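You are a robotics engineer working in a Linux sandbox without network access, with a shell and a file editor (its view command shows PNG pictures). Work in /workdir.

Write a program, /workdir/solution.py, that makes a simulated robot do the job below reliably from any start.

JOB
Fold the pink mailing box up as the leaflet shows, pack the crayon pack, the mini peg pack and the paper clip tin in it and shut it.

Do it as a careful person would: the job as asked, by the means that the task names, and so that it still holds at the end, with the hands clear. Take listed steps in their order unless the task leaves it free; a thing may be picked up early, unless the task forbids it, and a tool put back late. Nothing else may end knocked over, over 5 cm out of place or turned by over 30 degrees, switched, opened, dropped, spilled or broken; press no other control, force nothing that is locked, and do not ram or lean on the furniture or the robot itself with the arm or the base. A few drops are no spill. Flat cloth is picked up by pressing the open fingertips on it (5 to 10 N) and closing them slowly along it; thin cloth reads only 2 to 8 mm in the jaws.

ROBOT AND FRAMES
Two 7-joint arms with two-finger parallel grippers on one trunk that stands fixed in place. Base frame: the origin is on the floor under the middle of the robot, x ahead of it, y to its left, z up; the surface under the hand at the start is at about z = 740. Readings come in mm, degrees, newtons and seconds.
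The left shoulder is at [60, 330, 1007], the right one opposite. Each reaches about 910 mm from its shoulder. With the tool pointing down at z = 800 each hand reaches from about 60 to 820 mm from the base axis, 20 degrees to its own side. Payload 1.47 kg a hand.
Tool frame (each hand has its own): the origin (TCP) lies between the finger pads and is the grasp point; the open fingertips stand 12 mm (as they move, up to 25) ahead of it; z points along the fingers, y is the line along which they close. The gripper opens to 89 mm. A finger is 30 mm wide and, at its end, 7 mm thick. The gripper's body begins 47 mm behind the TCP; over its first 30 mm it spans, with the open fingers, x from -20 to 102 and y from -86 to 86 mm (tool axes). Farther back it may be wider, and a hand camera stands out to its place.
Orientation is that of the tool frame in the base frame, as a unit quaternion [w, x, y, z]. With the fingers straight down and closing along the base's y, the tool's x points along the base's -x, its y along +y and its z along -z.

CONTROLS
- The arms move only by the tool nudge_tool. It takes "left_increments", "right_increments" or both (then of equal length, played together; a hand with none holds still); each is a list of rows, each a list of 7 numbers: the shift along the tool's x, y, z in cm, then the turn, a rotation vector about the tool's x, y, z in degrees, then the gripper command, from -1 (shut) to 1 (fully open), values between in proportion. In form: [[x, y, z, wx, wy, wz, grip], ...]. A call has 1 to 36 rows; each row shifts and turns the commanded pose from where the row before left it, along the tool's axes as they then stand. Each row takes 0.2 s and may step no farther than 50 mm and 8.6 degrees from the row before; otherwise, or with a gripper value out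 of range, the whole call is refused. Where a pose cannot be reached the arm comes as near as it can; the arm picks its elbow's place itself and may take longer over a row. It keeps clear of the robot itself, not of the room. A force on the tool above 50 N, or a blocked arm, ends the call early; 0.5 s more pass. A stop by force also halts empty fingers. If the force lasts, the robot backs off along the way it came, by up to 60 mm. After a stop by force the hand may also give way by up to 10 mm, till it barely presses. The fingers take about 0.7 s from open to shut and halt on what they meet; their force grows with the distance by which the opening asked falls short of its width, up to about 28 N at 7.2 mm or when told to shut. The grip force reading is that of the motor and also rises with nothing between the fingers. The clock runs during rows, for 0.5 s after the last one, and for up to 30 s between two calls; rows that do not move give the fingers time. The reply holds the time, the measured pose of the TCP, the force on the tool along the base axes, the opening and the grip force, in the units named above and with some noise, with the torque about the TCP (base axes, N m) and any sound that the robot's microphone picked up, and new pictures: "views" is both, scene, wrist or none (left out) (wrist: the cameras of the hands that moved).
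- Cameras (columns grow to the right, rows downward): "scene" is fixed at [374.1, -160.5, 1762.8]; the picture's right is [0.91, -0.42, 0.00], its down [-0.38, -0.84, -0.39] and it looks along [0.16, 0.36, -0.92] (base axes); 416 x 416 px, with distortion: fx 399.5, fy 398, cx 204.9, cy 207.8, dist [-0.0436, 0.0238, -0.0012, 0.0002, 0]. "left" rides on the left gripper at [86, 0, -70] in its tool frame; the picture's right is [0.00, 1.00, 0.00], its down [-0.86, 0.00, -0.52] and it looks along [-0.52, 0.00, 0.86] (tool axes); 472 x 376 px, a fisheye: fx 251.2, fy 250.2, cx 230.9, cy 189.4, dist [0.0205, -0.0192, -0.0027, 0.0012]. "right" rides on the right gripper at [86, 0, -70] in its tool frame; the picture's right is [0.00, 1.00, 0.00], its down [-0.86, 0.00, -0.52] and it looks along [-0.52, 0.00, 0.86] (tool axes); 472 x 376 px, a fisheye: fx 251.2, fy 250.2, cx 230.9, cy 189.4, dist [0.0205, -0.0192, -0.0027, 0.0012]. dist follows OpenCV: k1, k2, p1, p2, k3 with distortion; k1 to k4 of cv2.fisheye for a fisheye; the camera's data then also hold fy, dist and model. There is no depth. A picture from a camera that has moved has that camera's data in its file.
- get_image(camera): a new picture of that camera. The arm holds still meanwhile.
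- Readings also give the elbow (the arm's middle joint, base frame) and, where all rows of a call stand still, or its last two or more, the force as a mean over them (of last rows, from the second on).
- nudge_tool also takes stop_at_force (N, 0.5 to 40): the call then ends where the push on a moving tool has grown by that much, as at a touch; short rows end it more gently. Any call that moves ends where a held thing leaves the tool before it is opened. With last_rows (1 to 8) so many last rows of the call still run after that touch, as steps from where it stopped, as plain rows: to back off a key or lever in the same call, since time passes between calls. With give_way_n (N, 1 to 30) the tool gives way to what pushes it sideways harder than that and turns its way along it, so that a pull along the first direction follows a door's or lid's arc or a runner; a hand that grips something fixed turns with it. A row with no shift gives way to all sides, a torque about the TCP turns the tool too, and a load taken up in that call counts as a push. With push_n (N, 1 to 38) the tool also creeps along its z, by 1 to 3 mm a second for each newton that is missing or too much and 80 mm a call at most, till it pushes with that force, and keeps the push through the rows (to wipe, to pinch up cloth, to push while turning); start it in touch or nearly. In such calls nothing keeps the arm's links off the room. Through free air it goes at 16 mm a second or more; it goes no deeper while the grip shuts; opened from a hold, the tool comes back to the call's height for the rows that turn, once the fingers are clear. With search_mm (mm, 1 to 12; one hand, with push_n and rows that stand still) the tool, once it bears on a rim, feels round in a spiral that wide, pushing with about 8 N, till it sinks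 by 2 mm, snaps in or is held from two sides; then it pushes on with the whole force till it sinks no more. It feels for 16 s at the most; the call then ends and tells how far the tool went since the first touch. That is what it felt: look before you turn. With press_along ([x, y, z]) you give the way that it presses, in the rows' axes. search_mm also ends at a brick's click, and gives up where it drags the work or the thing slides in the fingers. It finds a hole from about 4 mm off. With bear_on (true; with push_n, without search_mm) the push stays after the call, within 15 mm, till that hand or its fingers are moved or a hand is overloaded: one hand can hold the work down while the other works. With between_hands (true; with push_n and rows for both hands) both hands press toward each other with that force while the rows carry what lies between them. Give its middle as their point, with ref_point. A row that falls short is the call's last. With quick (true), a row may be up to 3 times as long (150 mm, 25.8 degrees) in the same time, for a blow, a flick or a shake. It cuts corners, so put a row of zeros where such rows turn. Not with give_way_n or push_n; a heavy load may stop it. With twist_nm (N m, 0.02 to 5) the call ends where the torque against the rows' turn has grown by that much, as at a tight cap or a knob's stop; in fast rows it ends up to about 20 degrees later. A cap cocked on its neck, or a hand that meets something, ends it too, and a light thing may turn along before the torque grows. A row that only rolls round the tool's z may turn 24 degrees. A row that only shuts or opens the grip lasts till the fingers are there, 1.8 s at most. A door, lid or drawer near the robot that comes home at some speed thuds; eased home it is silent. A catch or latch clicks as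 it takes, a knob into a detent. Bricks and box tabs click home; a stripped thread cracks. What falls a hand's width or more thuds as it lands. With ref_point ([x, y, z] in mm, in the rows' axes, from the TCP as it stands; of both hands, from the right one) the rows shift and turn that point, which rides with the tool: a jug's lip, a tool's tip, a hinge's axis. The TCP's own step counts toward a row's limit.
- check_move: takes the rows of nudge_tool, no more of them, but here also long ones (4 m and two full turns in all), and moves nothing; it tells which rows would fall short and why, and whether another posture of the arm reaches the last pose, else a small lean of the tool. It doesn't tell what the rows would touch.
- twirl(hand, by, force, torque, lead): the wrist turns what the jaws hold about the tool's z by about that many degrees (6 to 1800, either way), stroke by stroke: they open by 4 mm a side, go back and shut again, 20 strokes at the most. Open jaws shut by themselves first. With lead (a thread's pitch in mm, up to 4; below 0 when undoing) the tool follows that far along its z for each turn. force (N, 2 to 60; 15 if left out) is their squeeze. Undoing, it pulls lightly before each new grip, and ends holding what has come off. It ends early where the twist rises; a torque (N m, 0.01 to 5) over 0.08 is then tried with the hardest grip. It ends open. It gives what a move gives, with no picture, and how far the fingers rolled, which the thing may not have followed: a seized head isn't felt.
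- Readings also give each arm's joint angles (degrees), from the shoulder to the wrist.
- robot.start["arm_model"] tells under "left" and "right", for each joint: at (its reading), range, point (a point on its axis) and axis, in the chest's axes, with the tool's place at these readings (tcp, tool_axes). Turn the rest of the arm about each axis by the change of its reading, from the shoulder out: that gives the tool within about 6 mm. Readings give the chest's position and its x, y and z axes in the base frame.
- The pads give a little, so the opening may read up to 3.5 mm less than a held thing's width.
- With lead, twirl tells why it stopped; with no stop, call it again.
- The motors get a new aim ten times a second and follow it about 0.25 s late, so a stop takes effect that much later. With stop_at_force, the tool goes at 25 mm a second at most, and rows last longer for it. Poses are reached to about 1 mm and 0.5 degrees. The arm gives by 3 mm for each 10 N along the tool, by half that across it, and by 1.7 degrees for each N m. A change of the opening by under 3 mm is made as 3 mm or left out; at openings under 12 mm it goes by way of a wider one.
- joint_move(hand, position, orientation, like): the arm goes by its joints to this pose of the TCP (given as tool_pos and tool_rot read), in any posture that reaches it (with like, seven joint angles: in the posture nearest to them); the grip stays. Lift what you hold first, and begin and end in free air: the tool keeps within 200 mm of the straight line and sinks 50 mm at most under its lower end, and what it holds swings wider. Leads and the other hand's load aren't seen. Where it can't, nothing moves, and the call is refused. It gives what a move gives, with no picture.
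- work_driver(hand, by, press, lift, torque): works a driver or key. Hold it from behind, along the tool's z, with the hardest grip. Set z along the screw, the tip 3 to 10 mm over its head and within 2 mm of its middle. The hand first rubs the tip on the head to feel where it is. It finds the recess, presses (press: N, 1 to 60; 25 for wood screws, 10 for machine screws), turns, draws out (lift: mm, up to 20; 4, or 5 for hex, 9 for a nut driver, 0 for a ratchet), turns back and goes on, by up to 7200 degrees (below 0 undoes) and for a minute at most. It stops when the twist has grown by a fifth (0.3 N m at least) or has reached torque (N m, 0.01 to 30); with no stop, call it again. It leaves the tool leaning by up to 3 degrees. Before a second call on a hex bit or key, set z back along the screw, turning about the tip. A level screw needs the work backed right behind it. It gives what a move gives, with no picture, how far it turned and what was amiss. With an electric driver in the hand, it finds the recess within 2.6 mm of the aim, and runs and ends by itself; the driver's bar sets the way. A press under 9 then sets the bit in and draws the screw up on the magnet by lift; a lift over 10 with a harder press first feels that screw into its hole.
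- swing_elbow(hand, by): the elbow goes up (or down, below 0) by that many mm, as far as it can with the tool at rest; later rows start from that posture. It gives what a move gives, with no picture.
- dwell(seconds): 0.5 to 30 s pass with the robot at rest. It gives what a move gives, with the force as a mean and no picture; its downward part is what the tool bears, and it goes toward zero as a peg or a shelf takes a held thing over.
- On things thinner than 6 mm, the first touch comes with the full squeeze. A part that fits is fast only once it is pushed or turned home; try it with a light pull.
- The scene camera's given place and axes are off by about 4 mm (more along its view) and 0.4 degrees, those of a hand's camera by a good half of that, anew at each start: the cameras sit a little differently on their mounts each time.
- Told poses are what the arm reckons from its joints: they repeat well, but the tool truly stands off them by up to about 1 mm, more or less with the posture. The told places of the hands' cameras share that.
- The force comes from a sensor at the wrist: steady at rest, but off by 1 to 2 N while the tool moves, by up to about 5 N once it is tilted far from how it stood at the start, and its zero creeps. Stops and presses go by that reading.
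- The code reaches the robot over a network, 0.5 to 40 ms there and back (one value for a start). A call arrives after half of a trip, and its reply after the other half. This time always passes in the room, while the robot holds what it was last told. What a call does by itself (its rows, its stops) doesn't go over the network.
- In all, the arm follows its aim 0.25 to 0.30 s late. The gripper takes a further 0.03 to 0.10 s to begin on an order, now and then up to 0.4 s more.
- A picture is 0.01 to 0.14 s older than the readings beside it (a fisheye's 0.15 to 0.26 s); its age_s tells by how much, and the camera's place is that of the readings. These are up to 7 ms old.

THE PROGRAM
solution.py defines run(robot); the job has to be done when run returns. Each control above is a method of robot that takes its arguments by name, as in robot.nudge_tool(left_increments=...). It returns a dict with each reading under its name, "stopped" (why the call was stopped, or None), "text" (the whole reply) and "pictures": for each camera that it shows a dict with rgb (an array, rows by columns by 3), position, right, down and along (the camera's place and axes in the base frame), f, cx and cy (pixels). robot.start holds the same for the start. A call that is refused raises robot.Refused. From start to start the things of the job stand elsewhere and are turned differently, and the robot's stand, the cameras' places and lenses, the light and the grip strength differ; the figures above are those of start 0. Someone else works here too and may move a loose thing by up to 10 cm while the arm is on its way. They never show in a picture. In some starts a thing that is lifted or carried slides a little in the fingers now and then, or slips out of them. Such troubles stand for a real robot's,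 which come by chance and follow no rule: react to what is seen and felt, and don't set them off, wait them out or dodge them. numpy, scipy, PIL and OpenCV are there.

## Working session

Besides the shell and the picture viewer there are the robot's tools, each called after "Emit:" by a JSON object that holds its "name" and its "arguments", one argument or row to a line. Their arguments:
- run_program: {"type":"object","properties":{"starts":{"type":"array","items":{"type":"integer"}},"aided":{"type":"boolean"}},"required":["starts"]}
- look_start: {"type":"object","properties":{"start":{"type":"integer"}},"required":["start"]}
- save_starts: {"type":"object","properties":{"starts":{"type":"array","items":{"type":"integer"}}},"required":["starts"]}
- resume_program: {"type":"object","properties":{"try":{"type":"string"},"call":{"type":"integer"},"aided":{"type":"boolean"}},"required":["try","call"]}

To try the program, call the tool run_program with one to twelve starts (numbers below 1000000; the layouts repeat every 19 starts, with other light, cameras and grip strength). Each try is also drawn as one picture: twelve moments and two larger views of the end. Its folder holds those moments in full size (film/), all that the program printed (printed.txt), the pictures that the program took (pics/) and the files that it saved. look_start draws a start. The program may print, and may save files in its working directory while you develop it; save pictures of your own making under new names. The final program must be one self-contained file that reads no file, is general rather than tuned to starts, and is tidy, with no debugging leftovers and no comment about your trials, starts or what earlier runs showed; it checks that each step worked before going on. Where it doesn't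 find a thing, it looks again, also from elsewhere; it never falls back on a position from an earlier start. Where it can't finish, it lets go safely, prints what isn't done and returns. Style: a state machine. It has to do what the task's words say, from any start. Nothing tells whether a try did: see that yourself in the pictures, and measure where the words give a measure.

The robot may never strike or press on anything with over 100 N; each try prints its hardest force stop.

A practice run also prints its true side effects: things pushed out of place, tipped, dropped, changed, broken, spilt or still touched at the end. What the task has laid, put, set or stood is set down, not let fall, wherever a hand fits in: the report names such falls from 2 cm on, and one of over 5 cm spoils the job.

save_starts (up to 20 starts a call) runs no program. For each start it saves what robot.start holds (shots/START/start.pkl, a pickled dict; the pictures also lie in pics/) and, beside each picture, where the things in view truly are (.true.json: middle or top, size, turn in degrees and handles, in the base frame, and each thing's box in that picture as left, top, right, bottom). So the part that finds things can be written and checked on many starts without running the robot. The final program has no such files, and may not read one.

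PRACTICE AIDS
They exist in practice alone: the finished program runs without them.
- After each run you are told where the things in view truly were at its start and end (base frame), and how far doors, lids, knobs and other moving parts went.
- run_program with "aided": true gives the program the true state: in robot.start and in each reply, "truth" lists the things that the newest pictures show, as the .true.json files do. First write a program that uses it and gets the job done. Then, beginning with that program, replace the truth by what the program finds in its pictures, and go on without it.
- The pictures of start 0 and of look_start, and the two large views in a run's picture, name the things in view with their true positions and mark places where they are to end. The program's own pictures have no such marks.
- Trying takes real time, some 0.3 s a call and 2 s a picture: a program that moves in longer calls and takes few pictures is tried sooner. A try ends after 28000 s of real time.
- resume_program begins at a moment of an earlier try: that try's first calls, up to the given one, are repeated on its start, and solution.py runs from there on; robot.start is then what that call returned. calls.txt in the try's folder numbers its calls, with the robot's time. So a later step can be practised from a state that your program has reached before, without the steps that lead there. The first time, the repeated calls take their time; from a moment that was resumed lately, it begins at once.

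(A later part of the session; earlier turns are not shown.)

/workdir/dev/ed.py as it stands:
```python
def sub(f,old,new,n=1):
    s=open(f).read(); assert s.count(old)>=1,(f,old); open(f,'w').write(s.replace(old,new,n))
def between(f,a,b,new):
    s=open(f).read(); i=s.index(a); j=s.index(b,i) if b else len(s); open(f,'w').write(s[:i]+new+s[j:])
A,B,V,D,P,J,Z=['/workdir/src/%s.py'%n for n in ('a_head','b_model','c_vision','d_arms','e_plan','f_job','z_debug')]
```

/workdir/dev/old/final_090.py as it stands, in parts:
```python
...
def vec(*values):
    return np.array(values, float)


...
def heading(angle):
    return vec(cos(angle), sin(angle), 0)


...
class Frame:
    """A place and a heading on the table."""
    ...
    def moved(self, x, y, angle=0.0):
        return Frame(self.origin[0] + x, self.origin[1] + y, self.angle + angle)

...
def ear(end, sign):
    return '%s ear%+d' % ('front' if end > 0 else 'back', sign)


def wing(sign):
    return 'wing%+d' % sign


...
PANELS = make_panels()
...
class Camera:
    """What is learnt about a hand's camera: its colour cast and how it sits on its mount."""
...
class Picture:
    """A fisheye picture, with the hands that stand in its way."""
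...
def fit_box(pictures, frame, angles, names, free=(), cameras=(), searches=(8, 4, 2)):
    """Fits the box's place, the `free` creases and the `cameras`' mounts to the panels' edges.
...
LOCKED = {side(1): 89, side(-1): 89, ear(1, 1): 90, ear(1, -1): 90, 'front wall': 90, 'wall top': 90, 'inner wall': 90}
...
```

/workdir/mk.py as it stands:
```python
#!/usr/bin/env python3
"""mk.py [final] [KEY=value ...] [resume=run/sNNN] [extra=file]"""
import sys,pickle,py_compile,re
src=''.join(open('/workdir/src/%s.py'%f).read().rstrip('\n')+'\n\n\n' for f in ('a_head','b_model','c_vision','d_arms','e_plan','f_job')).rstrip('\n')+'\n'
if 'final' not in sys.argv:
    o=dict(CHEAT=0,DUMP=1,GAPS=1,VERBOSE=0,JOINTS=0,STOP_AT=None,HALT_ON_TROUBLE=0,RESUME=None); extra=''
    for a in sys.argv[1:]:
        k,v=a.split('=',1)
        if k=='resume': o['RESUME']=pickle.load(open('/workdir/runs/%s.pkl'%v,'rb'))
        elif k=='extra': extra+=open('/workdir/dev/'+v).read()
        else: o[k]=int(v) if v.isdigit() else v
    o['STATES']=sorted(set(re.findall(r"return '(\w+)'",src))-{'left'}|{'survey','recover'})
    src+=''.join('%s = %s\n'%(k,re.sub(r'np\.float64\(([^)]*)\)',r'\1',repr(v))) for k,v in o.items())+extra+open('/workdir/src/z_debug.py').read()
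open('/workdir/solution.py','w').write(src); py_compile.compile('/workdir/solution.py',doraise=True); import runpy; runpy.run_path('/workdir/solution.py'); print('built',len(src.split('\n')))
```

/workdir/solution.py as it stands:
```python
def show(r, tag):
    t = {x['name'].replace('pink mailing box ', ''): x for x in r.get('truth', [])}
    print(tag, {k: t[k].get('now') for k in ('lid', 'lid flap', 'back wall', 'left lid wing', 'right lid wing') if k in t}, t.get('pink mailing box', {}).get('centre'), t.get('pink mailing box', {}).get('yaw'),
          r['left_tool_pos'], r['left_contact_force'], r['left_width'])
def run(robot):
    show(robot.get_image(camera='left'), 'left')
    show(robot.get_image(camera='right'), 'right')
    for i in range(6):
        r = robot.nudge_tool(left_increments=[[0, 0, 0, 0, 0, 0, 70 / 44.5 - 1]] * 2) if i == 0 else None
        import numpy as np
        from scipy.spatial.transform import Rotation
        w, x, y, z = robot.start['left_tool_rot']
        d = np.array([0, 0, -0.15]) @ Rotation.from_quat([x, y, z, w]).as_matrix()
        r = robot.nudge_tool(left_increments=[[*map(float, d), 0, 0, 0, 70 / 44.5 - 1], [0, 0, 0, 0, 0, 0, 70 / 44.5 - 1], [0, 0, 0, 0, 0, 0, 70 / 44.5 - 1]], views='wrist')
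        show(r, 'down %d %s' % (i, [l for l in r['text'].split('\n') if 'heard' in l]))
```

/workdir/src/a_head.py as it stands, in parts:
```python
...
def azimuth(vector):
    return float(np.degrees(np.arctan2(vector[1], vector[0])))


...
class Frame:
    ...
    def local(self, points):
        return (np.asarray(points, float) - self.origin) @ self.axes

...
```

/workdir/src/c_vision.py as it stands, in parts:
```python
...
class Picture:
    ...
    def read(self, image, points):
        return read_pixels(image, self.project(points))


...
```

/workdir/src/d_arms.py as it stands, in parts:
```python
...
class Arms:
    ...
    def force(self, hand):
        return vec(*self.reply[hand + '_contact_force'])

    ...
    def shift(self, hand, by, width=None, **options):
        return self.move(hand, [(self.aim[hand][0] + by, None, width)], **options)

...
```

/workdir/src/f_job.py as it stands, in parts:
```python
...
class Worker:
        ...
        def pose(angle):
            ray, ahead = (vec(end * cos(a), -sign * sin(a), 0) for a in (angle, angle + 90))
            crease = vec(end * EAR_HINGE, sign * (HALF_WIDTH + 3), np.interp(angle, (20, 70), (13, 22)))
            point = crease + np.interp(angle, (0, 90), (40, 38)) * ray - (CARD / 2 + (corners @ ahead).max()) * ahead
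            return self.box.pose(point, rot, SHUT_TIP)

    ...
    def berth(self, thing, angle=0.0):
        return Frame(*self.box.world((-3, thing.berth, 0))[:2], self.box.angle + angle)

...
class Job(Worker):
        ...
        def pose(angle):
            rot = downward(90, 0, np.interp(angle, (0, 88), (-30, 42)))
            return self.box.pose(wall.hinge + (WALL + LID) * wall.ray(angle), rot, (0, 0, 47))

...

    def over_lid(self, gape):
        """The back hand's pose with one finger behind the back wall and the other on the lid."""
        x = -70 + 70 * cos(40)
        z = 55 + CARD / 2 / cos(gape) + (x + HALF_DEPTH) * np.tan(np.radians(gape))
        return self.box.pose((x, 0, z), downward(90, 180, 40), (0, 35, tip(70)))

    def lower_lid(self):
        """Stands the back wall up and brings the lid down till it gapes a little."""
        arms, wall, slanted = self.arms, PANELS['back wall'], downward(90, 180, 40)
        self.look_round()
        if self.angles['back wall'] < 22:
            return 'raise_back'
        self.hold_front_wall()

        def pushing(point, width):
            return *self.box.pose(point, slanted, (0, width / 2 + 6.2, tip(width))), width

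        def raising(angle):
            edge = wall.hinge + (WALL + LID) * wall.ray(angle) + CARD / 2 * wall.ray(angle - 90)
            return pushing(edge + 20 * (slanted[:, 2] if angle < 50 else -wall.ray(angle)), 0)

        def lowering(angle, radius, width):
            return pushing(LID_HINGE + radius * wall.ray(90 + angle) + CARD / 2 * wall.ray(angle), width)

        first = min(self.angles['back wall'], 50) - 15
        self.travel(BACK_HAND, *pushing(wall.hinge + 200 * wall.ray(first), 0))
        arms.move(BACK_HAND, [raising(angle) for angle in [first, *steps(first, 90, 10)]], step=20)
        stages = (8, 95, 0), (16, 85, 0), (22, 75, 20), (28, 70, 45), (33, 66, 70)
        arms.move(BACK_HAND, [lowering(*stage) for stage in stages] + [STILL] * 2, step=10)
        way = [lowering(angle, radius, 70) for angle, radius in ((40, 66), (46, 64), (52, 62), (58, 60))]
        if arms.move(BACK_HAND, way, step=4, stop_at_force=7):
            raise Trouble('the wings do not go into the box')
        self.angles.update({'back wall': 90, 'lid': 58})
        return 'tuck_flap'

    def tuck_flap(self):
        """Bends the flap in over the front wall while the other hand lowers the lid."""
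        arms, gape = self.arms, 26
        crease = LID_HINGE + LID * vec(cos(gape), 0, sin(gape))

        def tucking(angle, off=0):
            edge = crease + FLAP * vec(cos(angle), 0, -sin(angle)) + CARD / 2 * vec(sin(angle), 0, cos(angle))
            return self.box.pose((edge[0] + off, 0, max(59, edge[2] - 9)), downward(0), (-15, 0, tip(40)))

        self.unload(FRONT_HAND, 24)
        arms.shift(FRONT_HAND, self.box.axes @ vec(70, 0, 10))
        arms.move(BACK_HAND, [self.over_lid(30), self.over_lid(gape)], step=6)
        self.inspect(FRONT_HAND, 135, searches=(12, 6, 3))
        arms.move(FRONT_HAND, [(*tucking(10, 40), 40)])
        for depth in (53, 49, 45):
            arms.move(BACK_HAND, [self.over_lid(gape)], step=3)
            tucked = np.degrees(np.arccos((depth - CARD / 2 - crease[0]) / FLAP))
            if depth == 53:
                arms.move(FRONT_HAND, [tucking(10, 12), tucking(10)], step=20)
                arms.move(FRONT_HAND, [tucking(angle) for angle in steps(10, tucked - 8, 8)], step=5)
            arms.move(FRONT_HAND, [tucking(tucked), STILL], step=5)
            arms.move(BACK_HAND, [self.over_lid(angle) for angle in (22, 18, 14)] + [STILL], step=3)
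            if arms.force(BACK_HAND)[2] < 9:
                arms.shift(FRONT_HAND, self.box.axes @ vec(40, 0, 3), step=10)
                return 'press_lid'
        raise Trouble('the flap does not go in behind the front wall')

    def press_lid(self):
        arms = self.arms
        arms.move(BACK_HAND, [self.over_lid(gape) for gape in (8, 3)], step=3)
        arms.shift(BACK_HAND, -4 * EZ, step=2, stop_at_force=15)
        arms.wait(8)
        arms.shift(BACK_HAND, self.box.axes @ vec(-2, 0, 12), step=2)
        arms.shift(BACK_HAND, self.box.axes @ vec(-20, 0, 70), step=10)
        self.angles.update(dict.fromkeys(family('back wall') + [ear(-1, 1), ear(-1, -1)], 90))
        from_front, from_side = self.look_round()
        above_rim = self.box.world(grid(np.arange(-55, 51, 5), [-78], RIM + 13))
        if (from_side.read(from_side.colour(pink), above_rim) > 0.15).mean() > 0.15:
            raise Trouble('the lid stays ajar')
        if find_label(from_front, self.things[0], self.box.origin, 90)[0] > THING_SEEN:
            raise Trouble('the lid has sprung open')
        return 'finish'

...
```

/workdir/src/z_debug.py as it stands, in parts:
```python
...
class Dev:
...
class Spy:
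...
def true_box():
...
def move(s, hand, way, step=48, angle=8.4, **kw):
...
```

Emit:
{"name": "resume_program", "arguments": {
  "try": "091_start115",
  "call": 374,
  "aided": true
}}

```text
start 115: the program crashed; ended at 790 s after 1 calls; force stops 0; side effects: parcel lid is still touched; picture: runs/092_start115/film.png
truly, at the start (base frame, mm): pink mailing box middle [503.0, 45.0, 741.0], turned 84.0 degrees; crayon pack middle [651.0, -227.0, 748.0], turned 111.0 degrees; pink mailing box inside top [501.0, 45.0, 743.0], turned 84.0 degrees; mini peg pack middle [633.0, 335.0, 748.0], turned -12.0 degrees; paper clip tin middle [834.0, -315.0, 748.0], turned -79.0 degrees; pink mailing box right side middle [515.0, 157.0, 741.0], turned to -0.0 degrees (shut 90.0, open 0.0); pink mailing box right back ear middle [423.0, 167.0, 741.0], turned to 0.0 degrees (shut 90.0, open 0.0); pink mailing box right front ear middle [607.0, 147.0, 741.0], turned to -0.0 degrees (shut 90.0, open 0.0); pink mailing box right lid wing middle [331.0, 166.0, 741.0], turned to 0.0 degrees (shut 90.0, open 0.0); pink mailing box back wall middle [410.0, 55.0, 741.0], turned to -0.0 degrees (shut 90.0, open 0.0); pink mailing box front wall middle [596.0, 35.0, 741.0], turned to -0.0 degrees (shut 90.0, open 0.0); pink mailing box wall top middle [625.0, 32.0, 741.0], turned to -0.0 degrees (shut 90.0, open 0.0); pink mailing box lid middle [323.0, 64.0, 741.0], turned to -0.0 degrees (shut 90.0, open 0.0); pink mailing box inner wall middle [655.0, 28.0, 741.0], turned to -0.0 degrees (shut 90.0, open 0.0); pink mailing box left side middle [491.0, -68.0, 741.0], turned to -0.0 degrees (shut 90.0, open 0.0); pink mailing box left back ear middle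 [399.0, -58.0, 741.0], turned to 0.0 degrees (shut 90.0, open 0.0)
truly, at the end (base frame, mm): pink mailing box middle [475.0, -58.0, 741.0], turned -3.0 degrees; pink mailing box back wall middle [479.0, 9.0, 768.0], turned to 89.4 degrees (shut 90.0, open 0.0); pink mailing box lid flap middle [472.0, -112.0, 816.0], turned to 96.4 degrees (shut 90.0, open 0.0); pink mailing box wall top middle [472.0, -122.0, 794.0], turned to 91.7 degrees (shut 90.0, open 0.0); pink mailing box lid middle [476.0, -49.0, 816.0], turned to 70.2 degrees (shut 90.0, open 0.0); pink mailing box right back ear middle [536.0, 2.0, 768.0], turned to 90.0 degrees (shut 90.0, open 0.0); pink mailing box front wall middle [472.0, -125.0, 768.0], turned to 89.4 degrees (shut 90.0, open 0.0); pink mailing box inner wall middle [472.0, -118.0, 768.0], turned to 87.5 degrees (shut 90.0, open 0.0); pink mailing box right front ear middle [529.0, -125.0, 768.0], turned to 89.6 degrees (shut 90.0, open 0.0); pink mailing box right lid wing middle [556.0, -63.0, 799.0], turned to 93.4 degrees (shut 90.0, open 0.0); pink mailing box left lid wing middle [394.0, -54.0, 799.0], turned to 93.2 degrees (shut 90.0, open 0.0); pink mailing box right side middle [561.0, -63.0, 768.0], turned to 90.0 degrees (shut 90.0, open 0.0); pink mailing box left side middle [389.0, -54.0, 768.0], turned to 90.6 degrees (shut 90.0, open 0.0); box leaflet middle [817.0, 74.0, 873.0], turned -82.0 degrees
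truly, parts that move: pink mailing box right side turns from 90 (shut) to 0 (open) degrees: -0 at the start, -0 to 135.5 on the way, 90 at the end; pink mailing box right back ear turns from 90 (shut) to 0 (open) degrees: 0 at the start, -2.3 to 156.8 on the way, 90 at the end; pink mailing box right front ear turns from 90 (shut) to 0 (open) degrees: -0 at the start, -2.3 to 148.3 on the way, 89.6 at the end; pink mailing box right lid wing turns from 90 (shut) to 0 (open) degrees: 0 at the start, 0 to 159 on the way, 93.4 at the end; pink mailing box back wall turns from 90 (shut) to 0 (open) degrees: -0 at the start, -1.3 to 90.5 on the way, 89.4 at the end; pink mailing box front wall turns from 90 (shut) to 0 (open) degrees: -0 at the start, -0.2 to 90.9 on the way, 89.4 at the end; pink mailing box wall top turns from 90 (shut) to 0 (open) degrees: -0 at the start, -0.7 to 94.6 on the way, 91.7 at the end; pink mailing box lid turns from 90 (shut) to 0 (open) degrees: -0 at the start, -0.5 to 72.1 on the way, 70.2 at the end
Traceback (most recent call last):
  File "solution.py", line 6, in run
    show(robot.get_image(camera='left'), 'left')
    ~~~~^^^^^^^^^^^^^^^^^^^^^^^^^^^^^^^^^^^^^^^^
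  File "solution.py", line 4, in show
    r['left_tool_pos'], r['left_contact_force'], r['left_width'])
    ~^^^^^^^^^^^^^^^^^
KeyError: 'left_tool_pos'
```

```bash
cd /workdir && cat > dev/mktuck.py <<'E'
import sys,subprocess
subprocess.run(['./mk.py','VERBOSE=0'],cwd='/workdir',check=True)
s=open('/workdir/solution.py').read()
s+='''

def run(robot):
    spy = Spy(robot); job = Job(spy); Dev.job = job; arms = job.arms
    spy.get_image(camera='right'); spy.get_image(camera='left')
    tb, ta = true_box()
    p, r = arms.pose('right'); ang = azimuth(r[:, 0])
    def show(tag):
        rep = arms.reply
        spy.get_image(camera='right'); b, a = true_box()
        if 'lid flap' not in Dev.fresh or 'lid' not in Dev.fresh: spy.get_image(camera='left'); b, a = true_box()
        slope = 180 - a['back wall'] - a['lid']; c = vec(-66.5 + 53.5 * cos(a['back wall']) * -1 + 122 * cos(slope), 55 + 122 * sin(slope)); e = c + 45 * vec(cos(slope - a['flap']), sin(slope - a['flap']))
        pr, rr = arms.pose('right')
        print(tag, 'BW %.1f L %.1f F %.1f' % (a['back wall'], a['lid'], a['flap']), 'crease', c, 'edge', e, 'finger', b.local(pr + rr @ vec(-15, 0, tip(40))), 'Fr', arms.force('right') @ b.axes, 'l', b.local(arms.pose('left')[0]), 'Fl', arms.force('left') @ b.axes, 'box', tb.local(b.origin)[:2])
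    job.box = tb
''' + open('/workdir/dev/'+sys.argv[1]).read()
open('/workdir/solution.py','w').write(s)
E
cat > dev/k1.py <<'E'
    arms.aim['left'] = (*arms.aim['left'][:2], 70); arms.aim['right'] = (*arms.aim['right'][:2], 40)
    print('aim for left', tb.local(job.over_lid(26)[0]))
    show('tucked')
    for dz in (4.3, 4, 3.8):
        arms.move('left', [(arms.aim['left'][0] - dz * EZ, None), STILL], step=3); show('down')
    for dx in (2, 2, 2, 4):
        arms.move('right', [(arms.aim['right'][0] + tb.axes @ vec(dx, 0, 0), None), STILL], step=3); show('back')
E
python3 dev/mktuck.py k1.py
```

```text
built 1939
```

Emit:
{"name": "resume_program", "arguments": {
  "try": "091_start115",
  "call": 370,
  "aided": true
}}

```text
start 115: the program ran to its end; ended at 792 s after 17 calls; force stops 0; side effects: parcel lid is still touched; parcel flap is still touched; picture: runs/093_start115/film.png
truly, at the start (base frame, mm): pink mailing box middle [503.0, 45.0, 741.0], turned 84.0 degrees; crayon pack middle [651.0, -227.0, 748.0], turned 111.0 degrees; pink mailing box inside top [501.0, 45.0, 743.0], turned 84.0 degrees; mini peg pack middle [633.0, 335.0, 748.0], turned -12.0 degrees; paper clip tin middle [834.0, -315.0, 748.0], turned -79.0 degrees; pink mailing box right side middle [515.0, 157.0, 741.0], turned to -0.0 degrees (shut 90.0, open 0.0); pink mailing box right back ear middle [423.0, 167.0, 741.0], turned to 0.0 degrees (shut 90.0, open 0.0); pink mailing box right front ear middle [607.0, 147.0, 741.0], turned to -0.0 degrees (shut 90.0, open 0.0); pink mailing box right lid wing middle [331.0, 166.0, 741.0], turned to 0.0 degrees (shut 90.0, open 0.0); pink mailing box back wall middle [410.0, 55.0, 741.0],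 turned to -0.0 degrees (shut 90.0, open 0.0); pink mailing box front wall middle [596.0, 35.0, 741.0], turned to -0.0 degrees (shut 90.0, open 0.0); pink mailing box wall top middle [625.0, 32.0, 741.0], turned to -0.0 degrees (shut 90.0, open 0.0); pink mailing box lid middle [323.0, 64.0, 741.0], turned to -0.0 degrees (shut 90.0, open 0.0); pink mailing box inner wall middle [655.0, 28.0, 741.0], turned to -0.0 degrees (shut 90.0, open 0.0); pink mailing box left side middle [491.0, -68.0, 741.0], turned to -0.0 degrees (shut 90.0, open 0.0); pink mailing box left back ear middle [399.0, -58.0, 741.0], turned to 0.0 degrees (shut 90.0, open 0.0)
truly, at the end (base frame, mm): pink mailing box middle [475.0, -58.0, 741.0], turned -3.0 degrees; pink mailing box lid flap middle [472.0, -109.0, 814.0], turned to 96.8 degrees (shut 90.0, open 0.0); pink mailing box wall top middle [472.0, -121.0, 794.0], turned to 91.7 degrees (shut 90.0, open 0.0); pink mailing box back wall middle [478.0, 10.0, 768.0], turned to 86.2 degrees (shut 90.0, open 0.0); pink mailing box lid middle [476.0, -46.0, 815.0], turned to 74.2 degrees (shut 90.0, open 0.0); pink mailing box front wall middle [471.0, -125.0, 768.0], turned to 89.5 degrees (shut 90.0, open 0.0); pink mailing box inner wall middle [472.0, -118.0, 768.0], turned to 87.5 degrees (shut 90.0, open 0.0); pink mailing box right back ear middle [535.0, 2.0, 768.0], turned to 90.0 degrees (shut 90.0, open 0.0); pink mailing box right front ear middle [529.0, -124.0, 768.0], turned to 89.6 degrees (shut 90.0, open 0.0); pink mailing box right lid wing middle [556.0, -60.0, 798.0], turned to 93.4 degrees (shut 90.0, open 0.0); pink mailing box left lid wing middle [394.0, -51.0, 798.0], turned to 93.2 degrees (shut 90.0, open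 0.0); pink mailing box right side middle [561.0, -62.0, 768.0], turned to 90.0 degrees (shut 90.0, open 0.0); pink mailing box left side middle [389.0, -54.0, 768.0], turned to 90.6 degrees (shut 90.0, open 0.0); box leaflet middle [817.0, 74.0, 873.0], turned -82.0 degrees
truly, parts that move: pink mailing box right side turns from 90 (shut) to 0 (open) degrees: -0 at the start, -0 to 135.5 on the way, 90 at the end; pink mailing box right back ear turns from 90 (shut) to 0 (open) degrees: 0 at the start, -2.3 to 156.8 on the way, 90 at the end; pink mailing box right front ear turns from 90 (shut) to 0 (open) degrees: -0 at the start, -2.3 to 148.3 on the way, 89.6 at the end; pink mailing box right lid wing turns from 90 (shut) to 0 (open) degrees: 0 at the start, 0 to 159 on the way, 93.4 at the end; pink mailing box back wall turns from 90 (shut) to 0 (open) degrees: -0 at the start, -1.3 to 90.5 on the way, 86.2 at the end; pink mailing box front wall turns from 90 (shut) to 0 (open) degrees: -0 at the start, -0.2 to 90.9 on the way, 89.5 at the end; pink mailing box wall top turns from 90 (shut) to 0 (open) degrees: -0 at the start, -0.7 to 94.6 on the way, 91.7 at the end; pink mailing box lid turns from 90 (shut) to 0 (open) degrees: -0 at the start, -0.5 to 74.2 on the way, 74.2 at the end
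aim for left [-55.1   0.   72.8]
tucked BW 88.8 L 56.5 F 109.7 crease [ 32.7 124.5] edge [44.3 81. ] finger [46.1  0.4 58.4] Fr [ 3.1  0.7 -1.5] l [-63.9   0.9  75.6] Fl [-3.1 -1.3  6.3] box [0. 0.]
down BW 90.5 L 58.4 F 114.8 crease [ 38.4 118. ] edge [43.4 73.3] finger [45.1  0.1 59. ] Fr [ 2.7  0.2 -1.2] l [-63.2   1.2  71.7] Fl [-2.1 -0.8  6.5] box [0. 0.]
down BW 88.4 L 65.3 F 114.3 crease [ 41.4 109.1] edge [42.9 64.1] finger [44.7 -0.1 59.4] Fr [ 2.2  0.6 -1.3] l [-63.6   1.3  67.7] Fl [-1.4 -0.3  6.2] box [-0.   0.3]
down BW 87.5 L 68.6 F 112.5 crease [ 42.7 104.4] edge [43.8 59.4] finger [45.9 -0.3 58.5] Fr [ 3.7  1.1 -1.9] l [-63.9   1.6  65.3] Fl [-3.6 -2.   8.7] box [-0.   0.3]
back BW 86.9 L 71.4 F 110.2 crease [ 44.  100.1] edge [45.1 55.1] finger [47.  -0.6 59.1] Fr [ 2.2  0.6 -1.2] l [-63.8   1.4  63.9] Fl [-1.5  0.   5.6] box [-0.   0.3]
back BW 86.6 L 72.7 F 108.0 crease [44.5 98.1] edge [46.6 53.2] finger [48.2 -0.3 59. ] Fr [ 1.6  0.3 -0.7] l [-63.8   1.5  63.3] Fl [-0.9  0.7  4.7] box [-0.   0.3]
back BW 86.4 L 73.4 F 104.1 crease [44.6 97.1] edge [49.4 52.4] finger [51.1  0.3 58.9] Fr [ 1.6  0.5 -1. ] l [-63.6   1.3  62.9] Fl [-1.1  0.5  4.4] box [-0.3 -0. ]
back BW 86.2 L 74.2 F 96.8 crease [44.9 95.9] edge [54.9 52. ] finger [55.8  0.1 59. ] Fr [ 1.5  0.6 -0.4] l [-63.3   1.2  62.5] Fl [-0.8  0.9  3.7] box [-0.7 -0. ]
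```

```bash
cd /workdir && sed -n '/== lower_lid/,/== press_lid/p' runs/088*/log.txt | sed -E 's/S\+=.*W-=[0-9]+//; s/FW=.*//; s/ +/ /g' | cut -c1-120 | head -24; for d in runs/08[019]*; do sed -n '/== tuck_flap/,/== press_lid/p' $d/log.txt | grep ' m[0-9]' | sed -E 's/ +/ /g; s/BE.*//; s/^[0-9]+ m[0-9]+//' | cut -c1-60; done | paste - - 
```

```text
344 == lower_lid t=733 F=45 BW=34 
345 r [ 60.4 -0.1 170.1] off 0 F [-0.2 0.5 0.7] w 88.7 F=45 BW=34 
347 r [ 19.5 70.6 169.6] off 1 F [-0.2 0.2 0.7] w 88.7 F=45 BW=34 
348 m10 err [-0.5 0.5 -0.2] moved [ 0.6 -0.4] 0.3 BE+ 94/90 
349 r [74.1 -0.1 99.5] off 1 F [-0.1 1.4 0.6] w 0.0 F=45 BW=34 
350 r [73.9 -0.5 80.7] off 1 F [0.4 1.4 0.8] w 0.0 F=45 BW=34 
351 r [74. -0.7 74.4] off 9 F [0.3 1.6 1.3] w 0.0 F=45 BW=34 
352 r [73.9 -0.7 74.2] off 0 F [ 1.7 -2. 11.4] w 0.0 F=45 BW=34 
353 r [73.6 -0.6 74.1] off 0 F [ 2. -3.8 17.1] w 0.0 F=45 BW=34 
355 m11 err [-0.8 1.8 -0.4] moved [ 0.5 -0.5] 0.2 BE+ 94/90 BE- 94/90 
356 l [-275.6 -0.1 82.6] off 0 F [-0.6 -0.4 0.3] w 0.0 F=45 BW=34 
357 l [-87.7 -0.9 171.3] off 1 F [-1.3 -0.9 0.3] w 0.0 F=45 L=7 BW=86 
358 l [-75.5 -0.5 99. ] off 1 F [-2. -0.1 2.3] w 70.4 F=44 L=31 BW=90 
359 l [-59.2 -1.1 75.5] off 1 F [-1.5 -0.6 3.4] w 70.4 F=44 L=58 BW=90 
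359 == tuck_flap t=765 F=44 L=58 BW=90 
360 r [74.6 -1.7 91.9] off 6 F [0.8 1. 0.5] w 0.0 F=28 L=57 BW=90 
361 r [143.9 -2. 102.5] off 1 F [0. 1.2 1. ] w 0.0 F=35 L=58 BW=90 
362 l [-54.6 -0.4 72.7] off 1 F [-0.8 -0.6 2.5] w 70.4 F=35 L=60 BW=90 
363 r [134.4 1. 150.3] off 1 F [-0.2 0.3 0.7] w 88.7 F=35 L=60 BW=90 
365 m12 err [ 0.4 -0.4 0.1] moved [ 6.2 -0.3] -0.0 BE+ 94/90 BE- 94/90 F 40/35 
366 r [142. -1. 116.6] off 1 F [-0.3 0.3 0.9] w 40.5 F=35 L=60 BW=90 
367 l [-55.4 -0.9 72. ] off 1 F [-1.7 0.3 1.9] w 70.4 F=35 L=60 BW=90 
368 r [103.8 -0.5 116.4] off 1 F [2.8 0.9 0.8] w 40.0 F=42 L=59 BW=90 
369 r [75.1 -0.8 81.6] off 2 F [2.7 0.2 0. ] w 40.0 F=101 L=61 BW=89 
 err [ 1.1 0.7 -0.3] moved [3.7 1.4] -0.0 F 40/35 	 err [ 0.5 -0. -0.4] moved [6.7 0. ] 0.4 
 err [ 0.5 1.3 -0.6] moved [ 4.9 -1.2] -0.2 	 err [-0.4 2.8 -0.2] moved [4.5 1.6] 0.5 
 err [0.4 0.8 0.7] moved [ 3.9 -0.4] -0.1 	 err [ 1.2 0.3 -0.1] moved [ 4.6 -1.1] 0.1 
 err [ 0.6 0.4 -0.1] moved [ 4.5 -0.5] 0.4 	 err [1.3 0.1 0.2] moved [ 4.1 -0.8] 0.0 
 err [1.1 0.2 0.1] moved [ 5.4 -0.9] -0.0 	 err [ 1. 0.1 -0.5] moved [4.9 0.9] 0.2 WT 82/78 
 err [1.2 1.1 0.3] moved [ 4.8 -0.6] 0.0 	 err [ 1. -0.8 -0.2] moved [ 6.1 -0.7] 0.1 
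 err [ 0.3 0. -0.3] moved [ 6.7 -0.6] 0.4 F 40/35 	 err [ 0.4 -0.2 -0.1] moved [3.9 0.2] 0.1 
 err [0.7 0.8 0. ] moved [6.5 0. ] 0.0 	 err [0.4 1.1 0.1] moved [4.8 0.1] 0.1 F 39/35 
 err [ 1.4 -0.1 -0. ] moved [ 6. -0.] 0.2 	 err [1.1 0.7 0. ] moved [ 5.3 -1.3] 0.1 
 err [ 1. 0.7 -0.5] moved [ 5.2 -0.2] 0.4 	 err [ 1.6 0.3 -0.3] moved [6.3 0.3] 0.1 
 err [ 1.1 -0.1 0.7] moved [4.3 0.6] -0.5 F 39/34 	 err [0.6 0.4 0. ] moved [ 5.5 -1.5] 0.3 
 err [1.4 0.7 0.1] moved [ 6.1 -0.4] -0.1 F 39/35 	 err [ 2.2 -0.8 -0.3] moved [ 5.7 -0.1] 0.1 
```

```bash
cd /workdir && cat > /tmp/q.py <<'E'
import json,glob,numpy as np,cv2,runpy
G=runpy.run_path('/workdir/dev/old/final_090.py'); globals().update(G); np.set_printoptions(precision=1,suppress=True)
def load(f):
    d=json.load(open(f[:-4]+'.json')); d['rgb']=cv2.imread(f)[:,:,::-1]
    A=np.array([d['right'],d['down'],d['along']]); C=np.array([[0,1,0],[-0.857,0,-0.515],[-0.515,0,0.857]]); R=A.T@C
    return d,np.array(d['position'])-R@vec(86,0,-70),R
P='/workdir/runs/091_start115/pics/'
dl,pl,Rl=load(P+'410_left.png'); dr,pr,Rr=load(P+'411_right.png')
ang=azimuth(Rr[:,0]); o=pr-135*heading(ang); print('estimate before',o,ang)
cams={h:Camera() for h in 'lr'}
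hands=[(pl,Rl,70),(pr,Rr,89)]
pics=[Picture(dl,cams['l'],hands),Picture(dr,cams['r'],hands)]
angles={**LOCKED,ear(-1,1):92,ear(-1,-1):92,'back wall':90,'lid':58,'flap':45,wing(1):93,wing(-1):93}
free=sorted(set(angles)-set(LOCKED)); b0=Frame(*o[:2],ang)
for da in (0,3,6,9):
  for s in ((12,6,3),):
    b,a,sh=fit_box(pics,b0.moved(*(b0.axes@vec(da,0,0))[:2]),angles,PANELS,free,(),s)
    print(da,s,'moved',b0.local(b.origin)[:2],b.origin[:2],'%.1f'%b.angle,'share %.2f'%sh,{k:round(a[k]) for k in('lid','flap','back wall')})
E
python3 /tmp/q.py
```

```text
estimate before [478.5 -41.  890.3] -92.72306161709201
0 (12, 6, 3) moved [ 8.  -2.6] [475.5 -48.9] -92.1 share 0.41 {'lid': 62, 'flap': 42, 'back wall': 86}
3 (12, 6, 3) moved [ 8.  -2.6] [475.5 -48.9] -92.1 share 0.40 {'lid': 62, 'flap': 42, 'back wall': 86}
6 (12, 6, 3) moved [ 7.9 -2.8] [475.4 -48.8] -92.1 share 0.40 {'lid': 62, 'flap': 42, 'back wall': 86}
9 (12, 6, 3) moved [ 8.  -2.6] [475.5 -48.8] -92.0 share 0.39 {'lid': 62, 'flap': 42, 'back wall': 87}
```

```bash
cd /workdir && sed -n '355,365p' runs/091_start115/calls.txt | tr '\n' ';'; python3 - <<'E'
exec(open('dev/ed.py').read())
between(J,"    def over_lid(self, gape):","    def lower_lid(self):",'''    def over_lid(self, gape):
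        """The pose in which the back hand's finger on the lid leaves this gape.

        It lies straight over or under the present one, since the box would follow a sideways move.
        """
        position, rot, width = self.arms.aim[BACK_HAND]
        x, _, z = self.box.local(position + rot @ vec(0, width / 2, tip(width))) - LID_HINGE
        return position + ((CARD / 2 + x * sin(gape)) / cos(gape) - z) * EZ, rot

''')
sub(J,"""            if arms.force(BACK_HAND)[2] < 9:
                arms.shift(FRONT_HAND, self.box.axes @ vec(40, 0, 3), step=10)
""","""            if arms.force(BACK_HAND)[2] < 9:
                arms.shift(FRONT_HAND, self.box.axes @ vec(4, 0, 0), step=2)
                arms.move(BACK_HAND, [self.over_lid(9), STILL], step=3)
                arms.shift(FRONT_HAND, self.box.axes @ vec(36, 0, 3), step=10)
""")
sub(J,"arms.move(BACK_HAND, [self.over_lid(gape) for gape in (8, 3)], step=3)","arms.move(BACK_HAND, [self.over_lid(3)], step=3)")
E
cat > dev/mktuck.py <<'E'
import sys,subprocess
subprocess.run(['./mk.py','VERBOSE=0'],cwd='/workdir',check=True)
s=open('/workdir/solution.py').read()
s+='''

def run(robot):
    spy = Spy(robot); job = Job(spy); Dev.job = job; arms = job.arms
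    spy.get_image(camera='right'); spy.get_image(camera='left')
    tb, ta = true_box()
    def show(tag):
        spy.get_image(camera='right'); b, a = true_box()
        if 'lid flap' not in Dev.fresh or 'lid' not in Dev.fresh: spy.get_image(camera='left'); b, a = true_box()
        slope = 180 - a['back wall'] - a['lid']; c = vec(-66.5 - 53.5 * cos(a['back wall']) + 122 * cos(slope), 55 + 122 * sin(slope)); e = c + 45 * vec(cos(slope - a['flap']), sin(slope - a['flap']))
        pr, rr = arms.pose('right')
        print(tag, 'BW %.0f L %.1f F %.0f' % (a['back wall'], a['lid'], a['flap']), 'edge', e, 'fing %.1f' % b.local(pr + rr @ vec(-15, 0, tip(40)))[0], 'l', b.local(arms.pose('left')[0])[::2], 'Fl %.1f' % arms.force('left')[2], 'est %.1f' % b.local(job.box.origin)[0])
    job.box = tb.moved(*(tb.axes @ vec(OFF, 0, 0))[:2]); job.leaflet = Frame(900, 0, 0); job.edge = Frame(250, 0, 0)
    for t in job.things: t.frame, t.packed = job.berth(t), True
    job.angles = {**LOCKED, ear(-1, 1): 92, ear(-1, -1): 92, 'back wall': 90, 'lid': 58, 'flap': 45, wing(1): 93, wing(-1): 93}; job.locked = set(LOCKED)
    job.holds = {'right': (54, 0, 55)}; arms.aim['left'] = (*arms.aim['left'][:2], 70); arms.aim['right'] = (*arms.aim['right'][:2], 0)
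    mv = arms.move; ms = job.measure
    def move(hand, *a, **k):
        r = mv(hand, *a, **k); show(hand[0]); return r
    def measure(*a, **k):
        ms(*a, **k); job.box = job.box.moved(*(tb.axes @ vec(ERR, 0, 0))[:2])
    arms.move = move; job.measure = measure
    show('0')
    try:
        job.tuck_flap(); job.measure = ms; print('press'); 
        lr = job.look_round
        def look_round():
            del arms.move; return lr()
        job.look_round = look_round
        print(job.press_lid())
    except Trouble as e: print('TROUBLE', e)
OFF, ERR = %s, %s
'''.replace('%s, %s', '%s, %s' % (sys.argv[1], sys.argv[2]))
open('/workdir/solution.py','w').write(s)
E
python3 dev/mktuck.py 0 0
```

```text
355 752.4 s get_image;356 756.9 s nudge_tool;357 761.2 s nudge_tool;358 764.2 s nudge_tool;359 766.5 s nudge_tool;360 768.1 s nudge_tool;361 769.0 s nudge_tool;362 770.0 s nudge_tool;363 774.5 s nudge_tool;364 774.5 s get_image;365 774.6 s get_image;built 1944
```

Emit:
{"name": "resume_program", "arguments": {
  "try": "091_start115",
  "call": 359,
  "aided": true
}}

```text
start 115: the program ran to its end; ended at 816 s after 45 calls; force stops 0; side effects: none; picture: runs/094_start115/film.png
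truly, at the start (base frame, mm): pink mailing box middle [503.0, 45.0, 741.0], turned 84.0 degrees; crayon pack middle [651.0, -227.0, 748.0], turned 111.0 degrees; pink mailing box inside top [501.0, 45.0, 743.0], turned 84.0 degrees; mini peg pack middle [633.0, 335.0, 748.0], turned -12.0 degrees; paper clip tin middle [834.0, -315.0, 748.0], turned -79.0 degrees; pink mailing box right side middle [515.0, 157.0, 741.0], turned to -0.0 degrees (shut 90.0, open 0.0); pink mailing box right back ear middle [423.0, 167.0, 741.0], turned to 0.0 degrees (shut 90.0, open 0.0); pink mailing box right front ear middle [607.0, 147.0, 741.0], turned to -0.0 degrees (shut 90.0, open 0.0); pink mailing box right lid wing middle [331.0, 166.0, 741.0], turned to 0.0 degrees (shut 90.0, open 0.0); pink mailing box back wall middle [410.0, 55.0, 741.0], turned to -0.0 degrees (shut 90.0, open 0.0); pink mailing box front wall middle [596.0, 35.0, 741.0], turned to -0.0 degrees (shut 90.0, open 0.0); pink mailing box wall top middle [625.0, 32.0, 741.0], turned to -0.0 degrees (shut 90.0, open 0.0); pink mailing box lid middle [323.0, 64.0, 741.0], turned to -0.0 degrees (shut 90.0, open 0.0); pink mailing box inner wall middle [655.0, 28.0, 741.0], turned to -0.0 degrees (shut 90.0, open 0.0); pink mailing box left side middle [491.0, -68.0, 741.0], turned to -0.0 degrees (shut 90.0, open 0.0); pink mailing box left back ear middle [399.0, -58.0, 741.0], turned to 0.0 degrees (shut 90.0, open 0.0)
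truly, at the end (base frame, mm): pink mailing box middle [476.0, -43.0, 741.0], turned -2.0 degrees; pink mailing box right lid wing middle [557.0, -41.0, 774.0], turned to 92.4 degrees (shut 90.0, open 0.0); pink mailing box lid middle [476.0, -36.0, 794.0], turned to 93.2 degrees (shut 90.0, open 0.0); pink mailing box wall top middle [474.0, -106.0, 794.0], turned to 91.6 degrees (shut 90.0, open 0.0); pink mailing box right side middle [562.0, -46.0, 768.0], turned to 90.0 degrees (shut 90.0, open 0.0); pink mailing box right front ear middle [531.0, -108.0, 768.0], turned to 89.6 degrees (shut 90.0, open 0.0); pink mailing box lid flap middle [474.0, -98.0, 771.0], turned to 86.5 degrees (shut 90.0, open 0.0); pink mailing box inner wall middle [474.0, -103.0, 768.0], turned to 87.8 degrees (shut 90.0, open 0.0); pink mailing box front wall middle [474.0, -110.0, 768.0], turned to 89.5 degrees (shut 90.0, open 0.0); pink mailing box right back ear middle [535.0, 19.0, 768.0], turned to 89.5 degrees (shut 90.0, open 0.0); pink mailing box back wall middle [478.0, 25.0, 768.0], turned to 87.7 degrees (shut 90.0, open 0.0); pink mailing box left lid wing middle [395.0, -36.0, 774.0], turned to 92.2 degrees (shut 90.0, open 0.0); pink mailing box left side middle [390.0, -40.0, 768.0], turned to 90.6 degrees (shut 90.0, open 0.0); box leaflet middle [817.0, 74.0, 873.0], turned -82.0 degrees
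truly, parts that move: pink mailing box right side turns from 90 (shut) to 0 (open) degrees: -0 at the start, -0 to 135.5 on the way, 90 at the end; pink mailing box right back ear turns from 90 (shut) to 0 (open) degrees: 0 at the start, -2.3 to 156.8 on the way, 89.5 at the end; pink mailing box right front ear turns from 90 (shut) to 0 (open) degrees: -0 at the start, -2.3 to 148.3 on the way, 89.6 at the end; pink mailing box right lid wing turns from 90 (shut) to 0 (open) degrees: 0 at the start, 0 to 159 on the way, 92.4 at the end; pink mailing box back wall turns from 90 (shut) to 0 (open) degrees: -0 at the start, -1.3 to 90.5 on the way, 87.7 at the end; pink mailing box front wall turns from 90 (shut) to 0 (open) degrees: -0 at the start, -0.2 to 90.9 on the way, 89.5 at the end; pink mailing box wall top turns from 90 (shut) to 0 (open) degrees: -0 at the start, -0.7 to 94.6 on the way, 91.6 at the end; pink mailing box lid turns from 90 (shut) to 0 (open) degrees: -0 at the start, -0.5 to 93.2 on the way, 93.2 at the end
0 BW 90 L 55.5 F 44 edge [ 79.5 115.7] fing 53.1 l [-60.7  77. ] Fl 3.1 est 0.0
r BW 90 L 55.1 F 38 edge [ 79.6 121.5] fing 52.8 l [-61.2  76.9] Fl 3.6 est 0.0
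r BW 90 L 55.9 F 38 edge [ 80.5 119.5] fing 122.8 l [-60.9  76.4] Fl 2.4 est 0.1
l BW 90 L 61.8 F 38 edge [ 86.3 104.1] fing 122.6 l [-60.3  70.4] Fl 3.3 est 0.1
r BW 90 L 62.2 F 38 edge [ 86.7 103. ] fing 120.4 l [-60.7  69.7] Fl 2.4 est 0.2
r BW 90 L 62.3 F 38 edge [ 86.8 102.7] fing 127.2 l [-61.   69.6] Fl 2.3 est -0.5
l BW 90 L 62.3 F 38 edge [ 86.8 102.7] fing 127.2 l [-61.   69.6] Fl 2.3 est -0.5
r BW 90 L 62.0 F 39 edge [ 86.1 102.6] fing 87.1 l [-61.1  69.8] Fl 2.6 est -0.5
r BW 88 L 64.1 F 95 edge [57.3 69.7] fing 59.3 l [-61.3  70.1] Fl 3.2 est -0.5
r BW 88 L 64.0 F 102 edge [51.3 69.4] fing 53.2 l [-61.2  70.8] Fl 4.4 est -0.5
l BW 88 L 75.0 F 101 edge [52.5 46.7] fing 53.3 l [-61.   60.8] Fl 5.0 est -0.5
r BW 87 L 75.9 F 96 edge [56.3 46.1] fing 57.0 l [-61.   60.4] Fl 4.4 est -0.5
l BW 87 L 82.3 F 94 edge [55.9 33.6] fing 56.9 l [-60.2  55.5] Fl 3.5 est -0.5
r BW 87 L 82.4 F 94 edge [55.9 33.4] fing 92.2 l [-60.2  55.4] Fl 3.5 est -0.5
press
l BW 87 L 86.2 F 92 edge [55.7 24.4] fing 92.3 l [-59.4  51.7] Fl 3.9 est -0.5
l BW 88 L 92.5 F 87 edge [55.5  9.8] fing 92.3 l [-59.9  46.2] Fl 2.6 est -0.5
l BW 88 L 93.2 F 86 edge [55.4  8.1] fing 92.9 l [-61.7  57.4] Fl 0.4 est 0.2
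l BW 88 L 93.2 F 86 edge [55.4  8.1] fing 92.9 l [-82.5 128. ] Fl 0.6 est 0.2
finish
```

```bash
cd /workdir && python3 dev/mktuck.py 0 -6
```

```text
built 1944
```

Emit:
{"name": "resume_program", "arguments": {
  "try": "091_start115",
  "call": 359,
  "aided": true
}}

```text
start 115: the program ran to its end; ended at 815 s after 45 calls; force stops 0; side effects: none; picture: runs/095_start115/film.png
truly, at the start (base frame, mm): pink mailing box middle [503.0, 45.0, 741.0], turned 84.0 degrees; crayon pack middle [651.0, -227.0, 748.0], turned 111.0 degrees; pink mailing box inside top [501.0, 45.0, 743.0], turned 84.0 degrees; mini peg pack middle [633.0, 335.0, 748.0], turned -12.0 degrees; paper clip tin middle [834.0, -315.0, 748.0], turned -79.0 degrees; pink mailing box right side middle [515.0, 157.0, 741.0], turned to -0.0 degrees (shut 90.0, open 0.0); pink mailing box right back ear middle [423.0, 167.0, 741.0], turned to 0.0 degrees (shut 90.0, open 0.0); pink mailing box right front ear middle [607.0, 147.0, 741.0], turned to -0.0 degrees (shut 90.0, open 0.0); pink mailing box right lid wing middle [331.0, 166.0, 741.0], turned to 0.0 degrees (shut 90.0, open 0.0); pink mailing box back wall middle [410.0, 55.0, 741.0], turned to -0.0 degrees (shut 90.0, open 0.0); pink mailing box front wall middle [596.0, 35.0, 741.0], turned to -0.0 degrees (shut 90.0, open 0.0); pink mailing box wall top middle [625.0, 32.0, 741.0], turned to -0.0 degrees (shut 90.0, open 0.0); pink mailing box lid middle [323.0, 64.0, 741.0], turned to -0.0 degrees (shut 90.0, open 0.0); pink mailing box inner wall middle [655.0, 28.0, 741.0], turned to -0.0 degrees (shut 90.0, open 0.0); pink mailing box left side middle [491.0, -68.0, 741.0], turned to -0.0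 degrees (shut 90.0, open 0.0); pink mailing box left back ear middle [399.0, -58.0, 741.0], turned to 0.0 degrees (shut 90.0, open 0.0)
truly, at the end (base frame, mm): pink mailing box middle [476.0, -44.0, 741.0], turned -2.0 degrees; pink mailing box lid middle [476.0, -37.0, 793.0], turned to 93.9 degrees (shut 90.0, open 0.0); pink mailing box right lid wing middle [557.0, -43.0, 773.0], turned to 92.3 degrees (shut 90.0, open 0.0); pink mailing box right side middle [562.0, -48.0, 768.0], turned to 90.0 degrees (shut 90.0, open 0.0); pink mailing box wall top middle [473.0, -108.0, 794.0], turned to 91.7 degrees (shut 90.0, open 0.0); pink mailing box right front ear middle [531.0, -110.0, 768.0], turned to 89.6 degrees (shut 90.0, open 0.0); pink mailing box right back ear middle [535.0, 17.0, 768.0], turned to 89.5 degrees (shut 90.0, open 0.0); pink mailing box lid flap middle [474.0, -100.0, 769.0], turned to 85.8 degrees (shut 90.0, open 0.0); pink mailing box inner wall middle [474.0, -104.0, 768.0], turned to 87.5 degrees (shut 90.0, open 0.0); pink mailing box front wall middle [473.0, -111.0, 768.0], turned to 89.5 degrees (shut 90.0, open 0.0); pink mailing box back wall middle [478.0, 23.0, 768.0], turned to 87.7 degrees (shut 90.0, open 0.0); pink mailing box left lid wing middle [395.0, -37.0, 773.0], turned to 92.2 degrees (shut 90.0, open 0.0); pink mailing box left side middle [390.0, -41.0, 768.0], turned to 90.6 degrees (shut 90.0, open 0.0); box leaflet middle [817.0, 74.0, 873.0], turned -82.0 degrees
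truly, parts that move: pink mailing box right side turns from 90 (shut) to 0 (open) degrees: -0 at the start, -0 to 90.1 on the way, 90 at the end; pink mailing box right back ear turns from 90 (shut) to 0 (open) degrees: 0 at the start, 0 to 90 on the way, 89.5 at the end; pink mailing box right front ear turns from 90 (shut) to 0 (open) degrees: -0 at the start, -0 to 90 on the way, 89.6 at the end; pink mailing box right lid wing turns from 90 (shut) to 0 (open) degrees: 0 at the start, 0 to 93.4 on the way, 92.3 at the end; pink mailing box back wall turns from 90 (shut) to 0 (open) degrees: -0 at the start, -0 to 90.5 on the way, 87.7 at the end; pink mailing box front wall turns from 90 (shut) to 0 (open) degrees: -0 at the start, -0 to 90.4 on the way, 89.5 at the end; pink mailing box wall top turns from 90 (shut) to 0 (open) degrees: -0 at the start, -0 to 92.2 on the way, 91.7 at the end; pink mailing box lid turns from 90 (shut) to 0 (open) degrees: -0 at the start, -0 to 93.9 on the way, 93.9 at the end
0 BW 90 L 55.5 F 44 edge [ 79.5 115.7] fing 53.2 l [-60.6  77. ] Fl 3.1 est 0.0
r BW 90 L 55.2 F 37 edge [ 79.7 121.9] fing 52.9 l [-61.3  76.8] Fl 3.6 est -0.1
r BW 90 L 56.0 F 37 edge [ 80.6 119.9] fing 123.0 l [-61.   76.3] Fl 2.2 est 0.1
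l BW 90 L 61.8 F 37 edge [ 86.4 104.7] fing 122.9 l [-60.3  70.2] Fl 3.1 est 0.1
r BW 90 L 62.1 F 37 edge [ 86.7 103.9] fing 119.9 l [-60.9  69.7] Fl 2.2 est 0.1
r BW 90 L 62.1 F 37 edge [ 86.7 103.9] fing 121.0 l [-61.1  69.7] Fl 2.3 est -6.7
l BW 90 L 59.2 F 37 edge [ 84.  111.6] fing 119.1 l [-62.5  72.1] Fl 1.8 est -8.5
r BW 88 L 59.4 F 43 edge [ 79.6 111.2] fing 80.2 l [-63.4  73.5] Fl 5.3 est -8.7
r BW 84 L 65.0 F 97 edge [50.7 77.3] fing 52.2 l [-62.6  73.6] Fl 5.8 est -8.7
r BW 84 L 64.7 F 105 edge [44.5 75.8] fing 46.3 l [-62.5  74. ] Fl 5.8 est -8.7
l BW 86 L 74.1 F 109 edge [44.7 52.3] fing 46.9 l [-62.8  62.6] Fl 7.8 est -8.3
r BW 87 L 74.9 F 107 edge [47.6 48.5] fing 49.8 l [-62.4  61.4] Fl 5.2 est -8.3
l BW 86 L 78.5 F 105 edge [47.9 42. ] fing 50.3 l [-62.3  58.2] Fl 7.1 est -8.3
r BW 86 L 80.6 F 94 edge [56.  37.8] fing 85.2 l [-61.8  56.8] Fl 4.2 est -8.3
press
l BW 87 L 87.1 F 91 edge [55.7 22.2] fing 84.8 l [-60.5  50.8] Fl 3.7 est -8.3
l BW 88 L 93.5 F 86 edge [55.3  7.5] fing 85.1 l [-60.6  45.3] Fl 2.9 est -8.1
l BW 88 L 93.9 F 86 edge [55.3  6.6] fing 85.5 l [-63.4  57. ] Fl 0.4 est -7.7
l BW 88 L 93.9 F 86 edge [55.3  6.6] fing 85.4 l [-83.8 126.5] Fl 0.3 est -7.7
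finish
```

```bash
cd /workdir && python3 dev/mktuck.py 0 5
```

```text
built 1944
```

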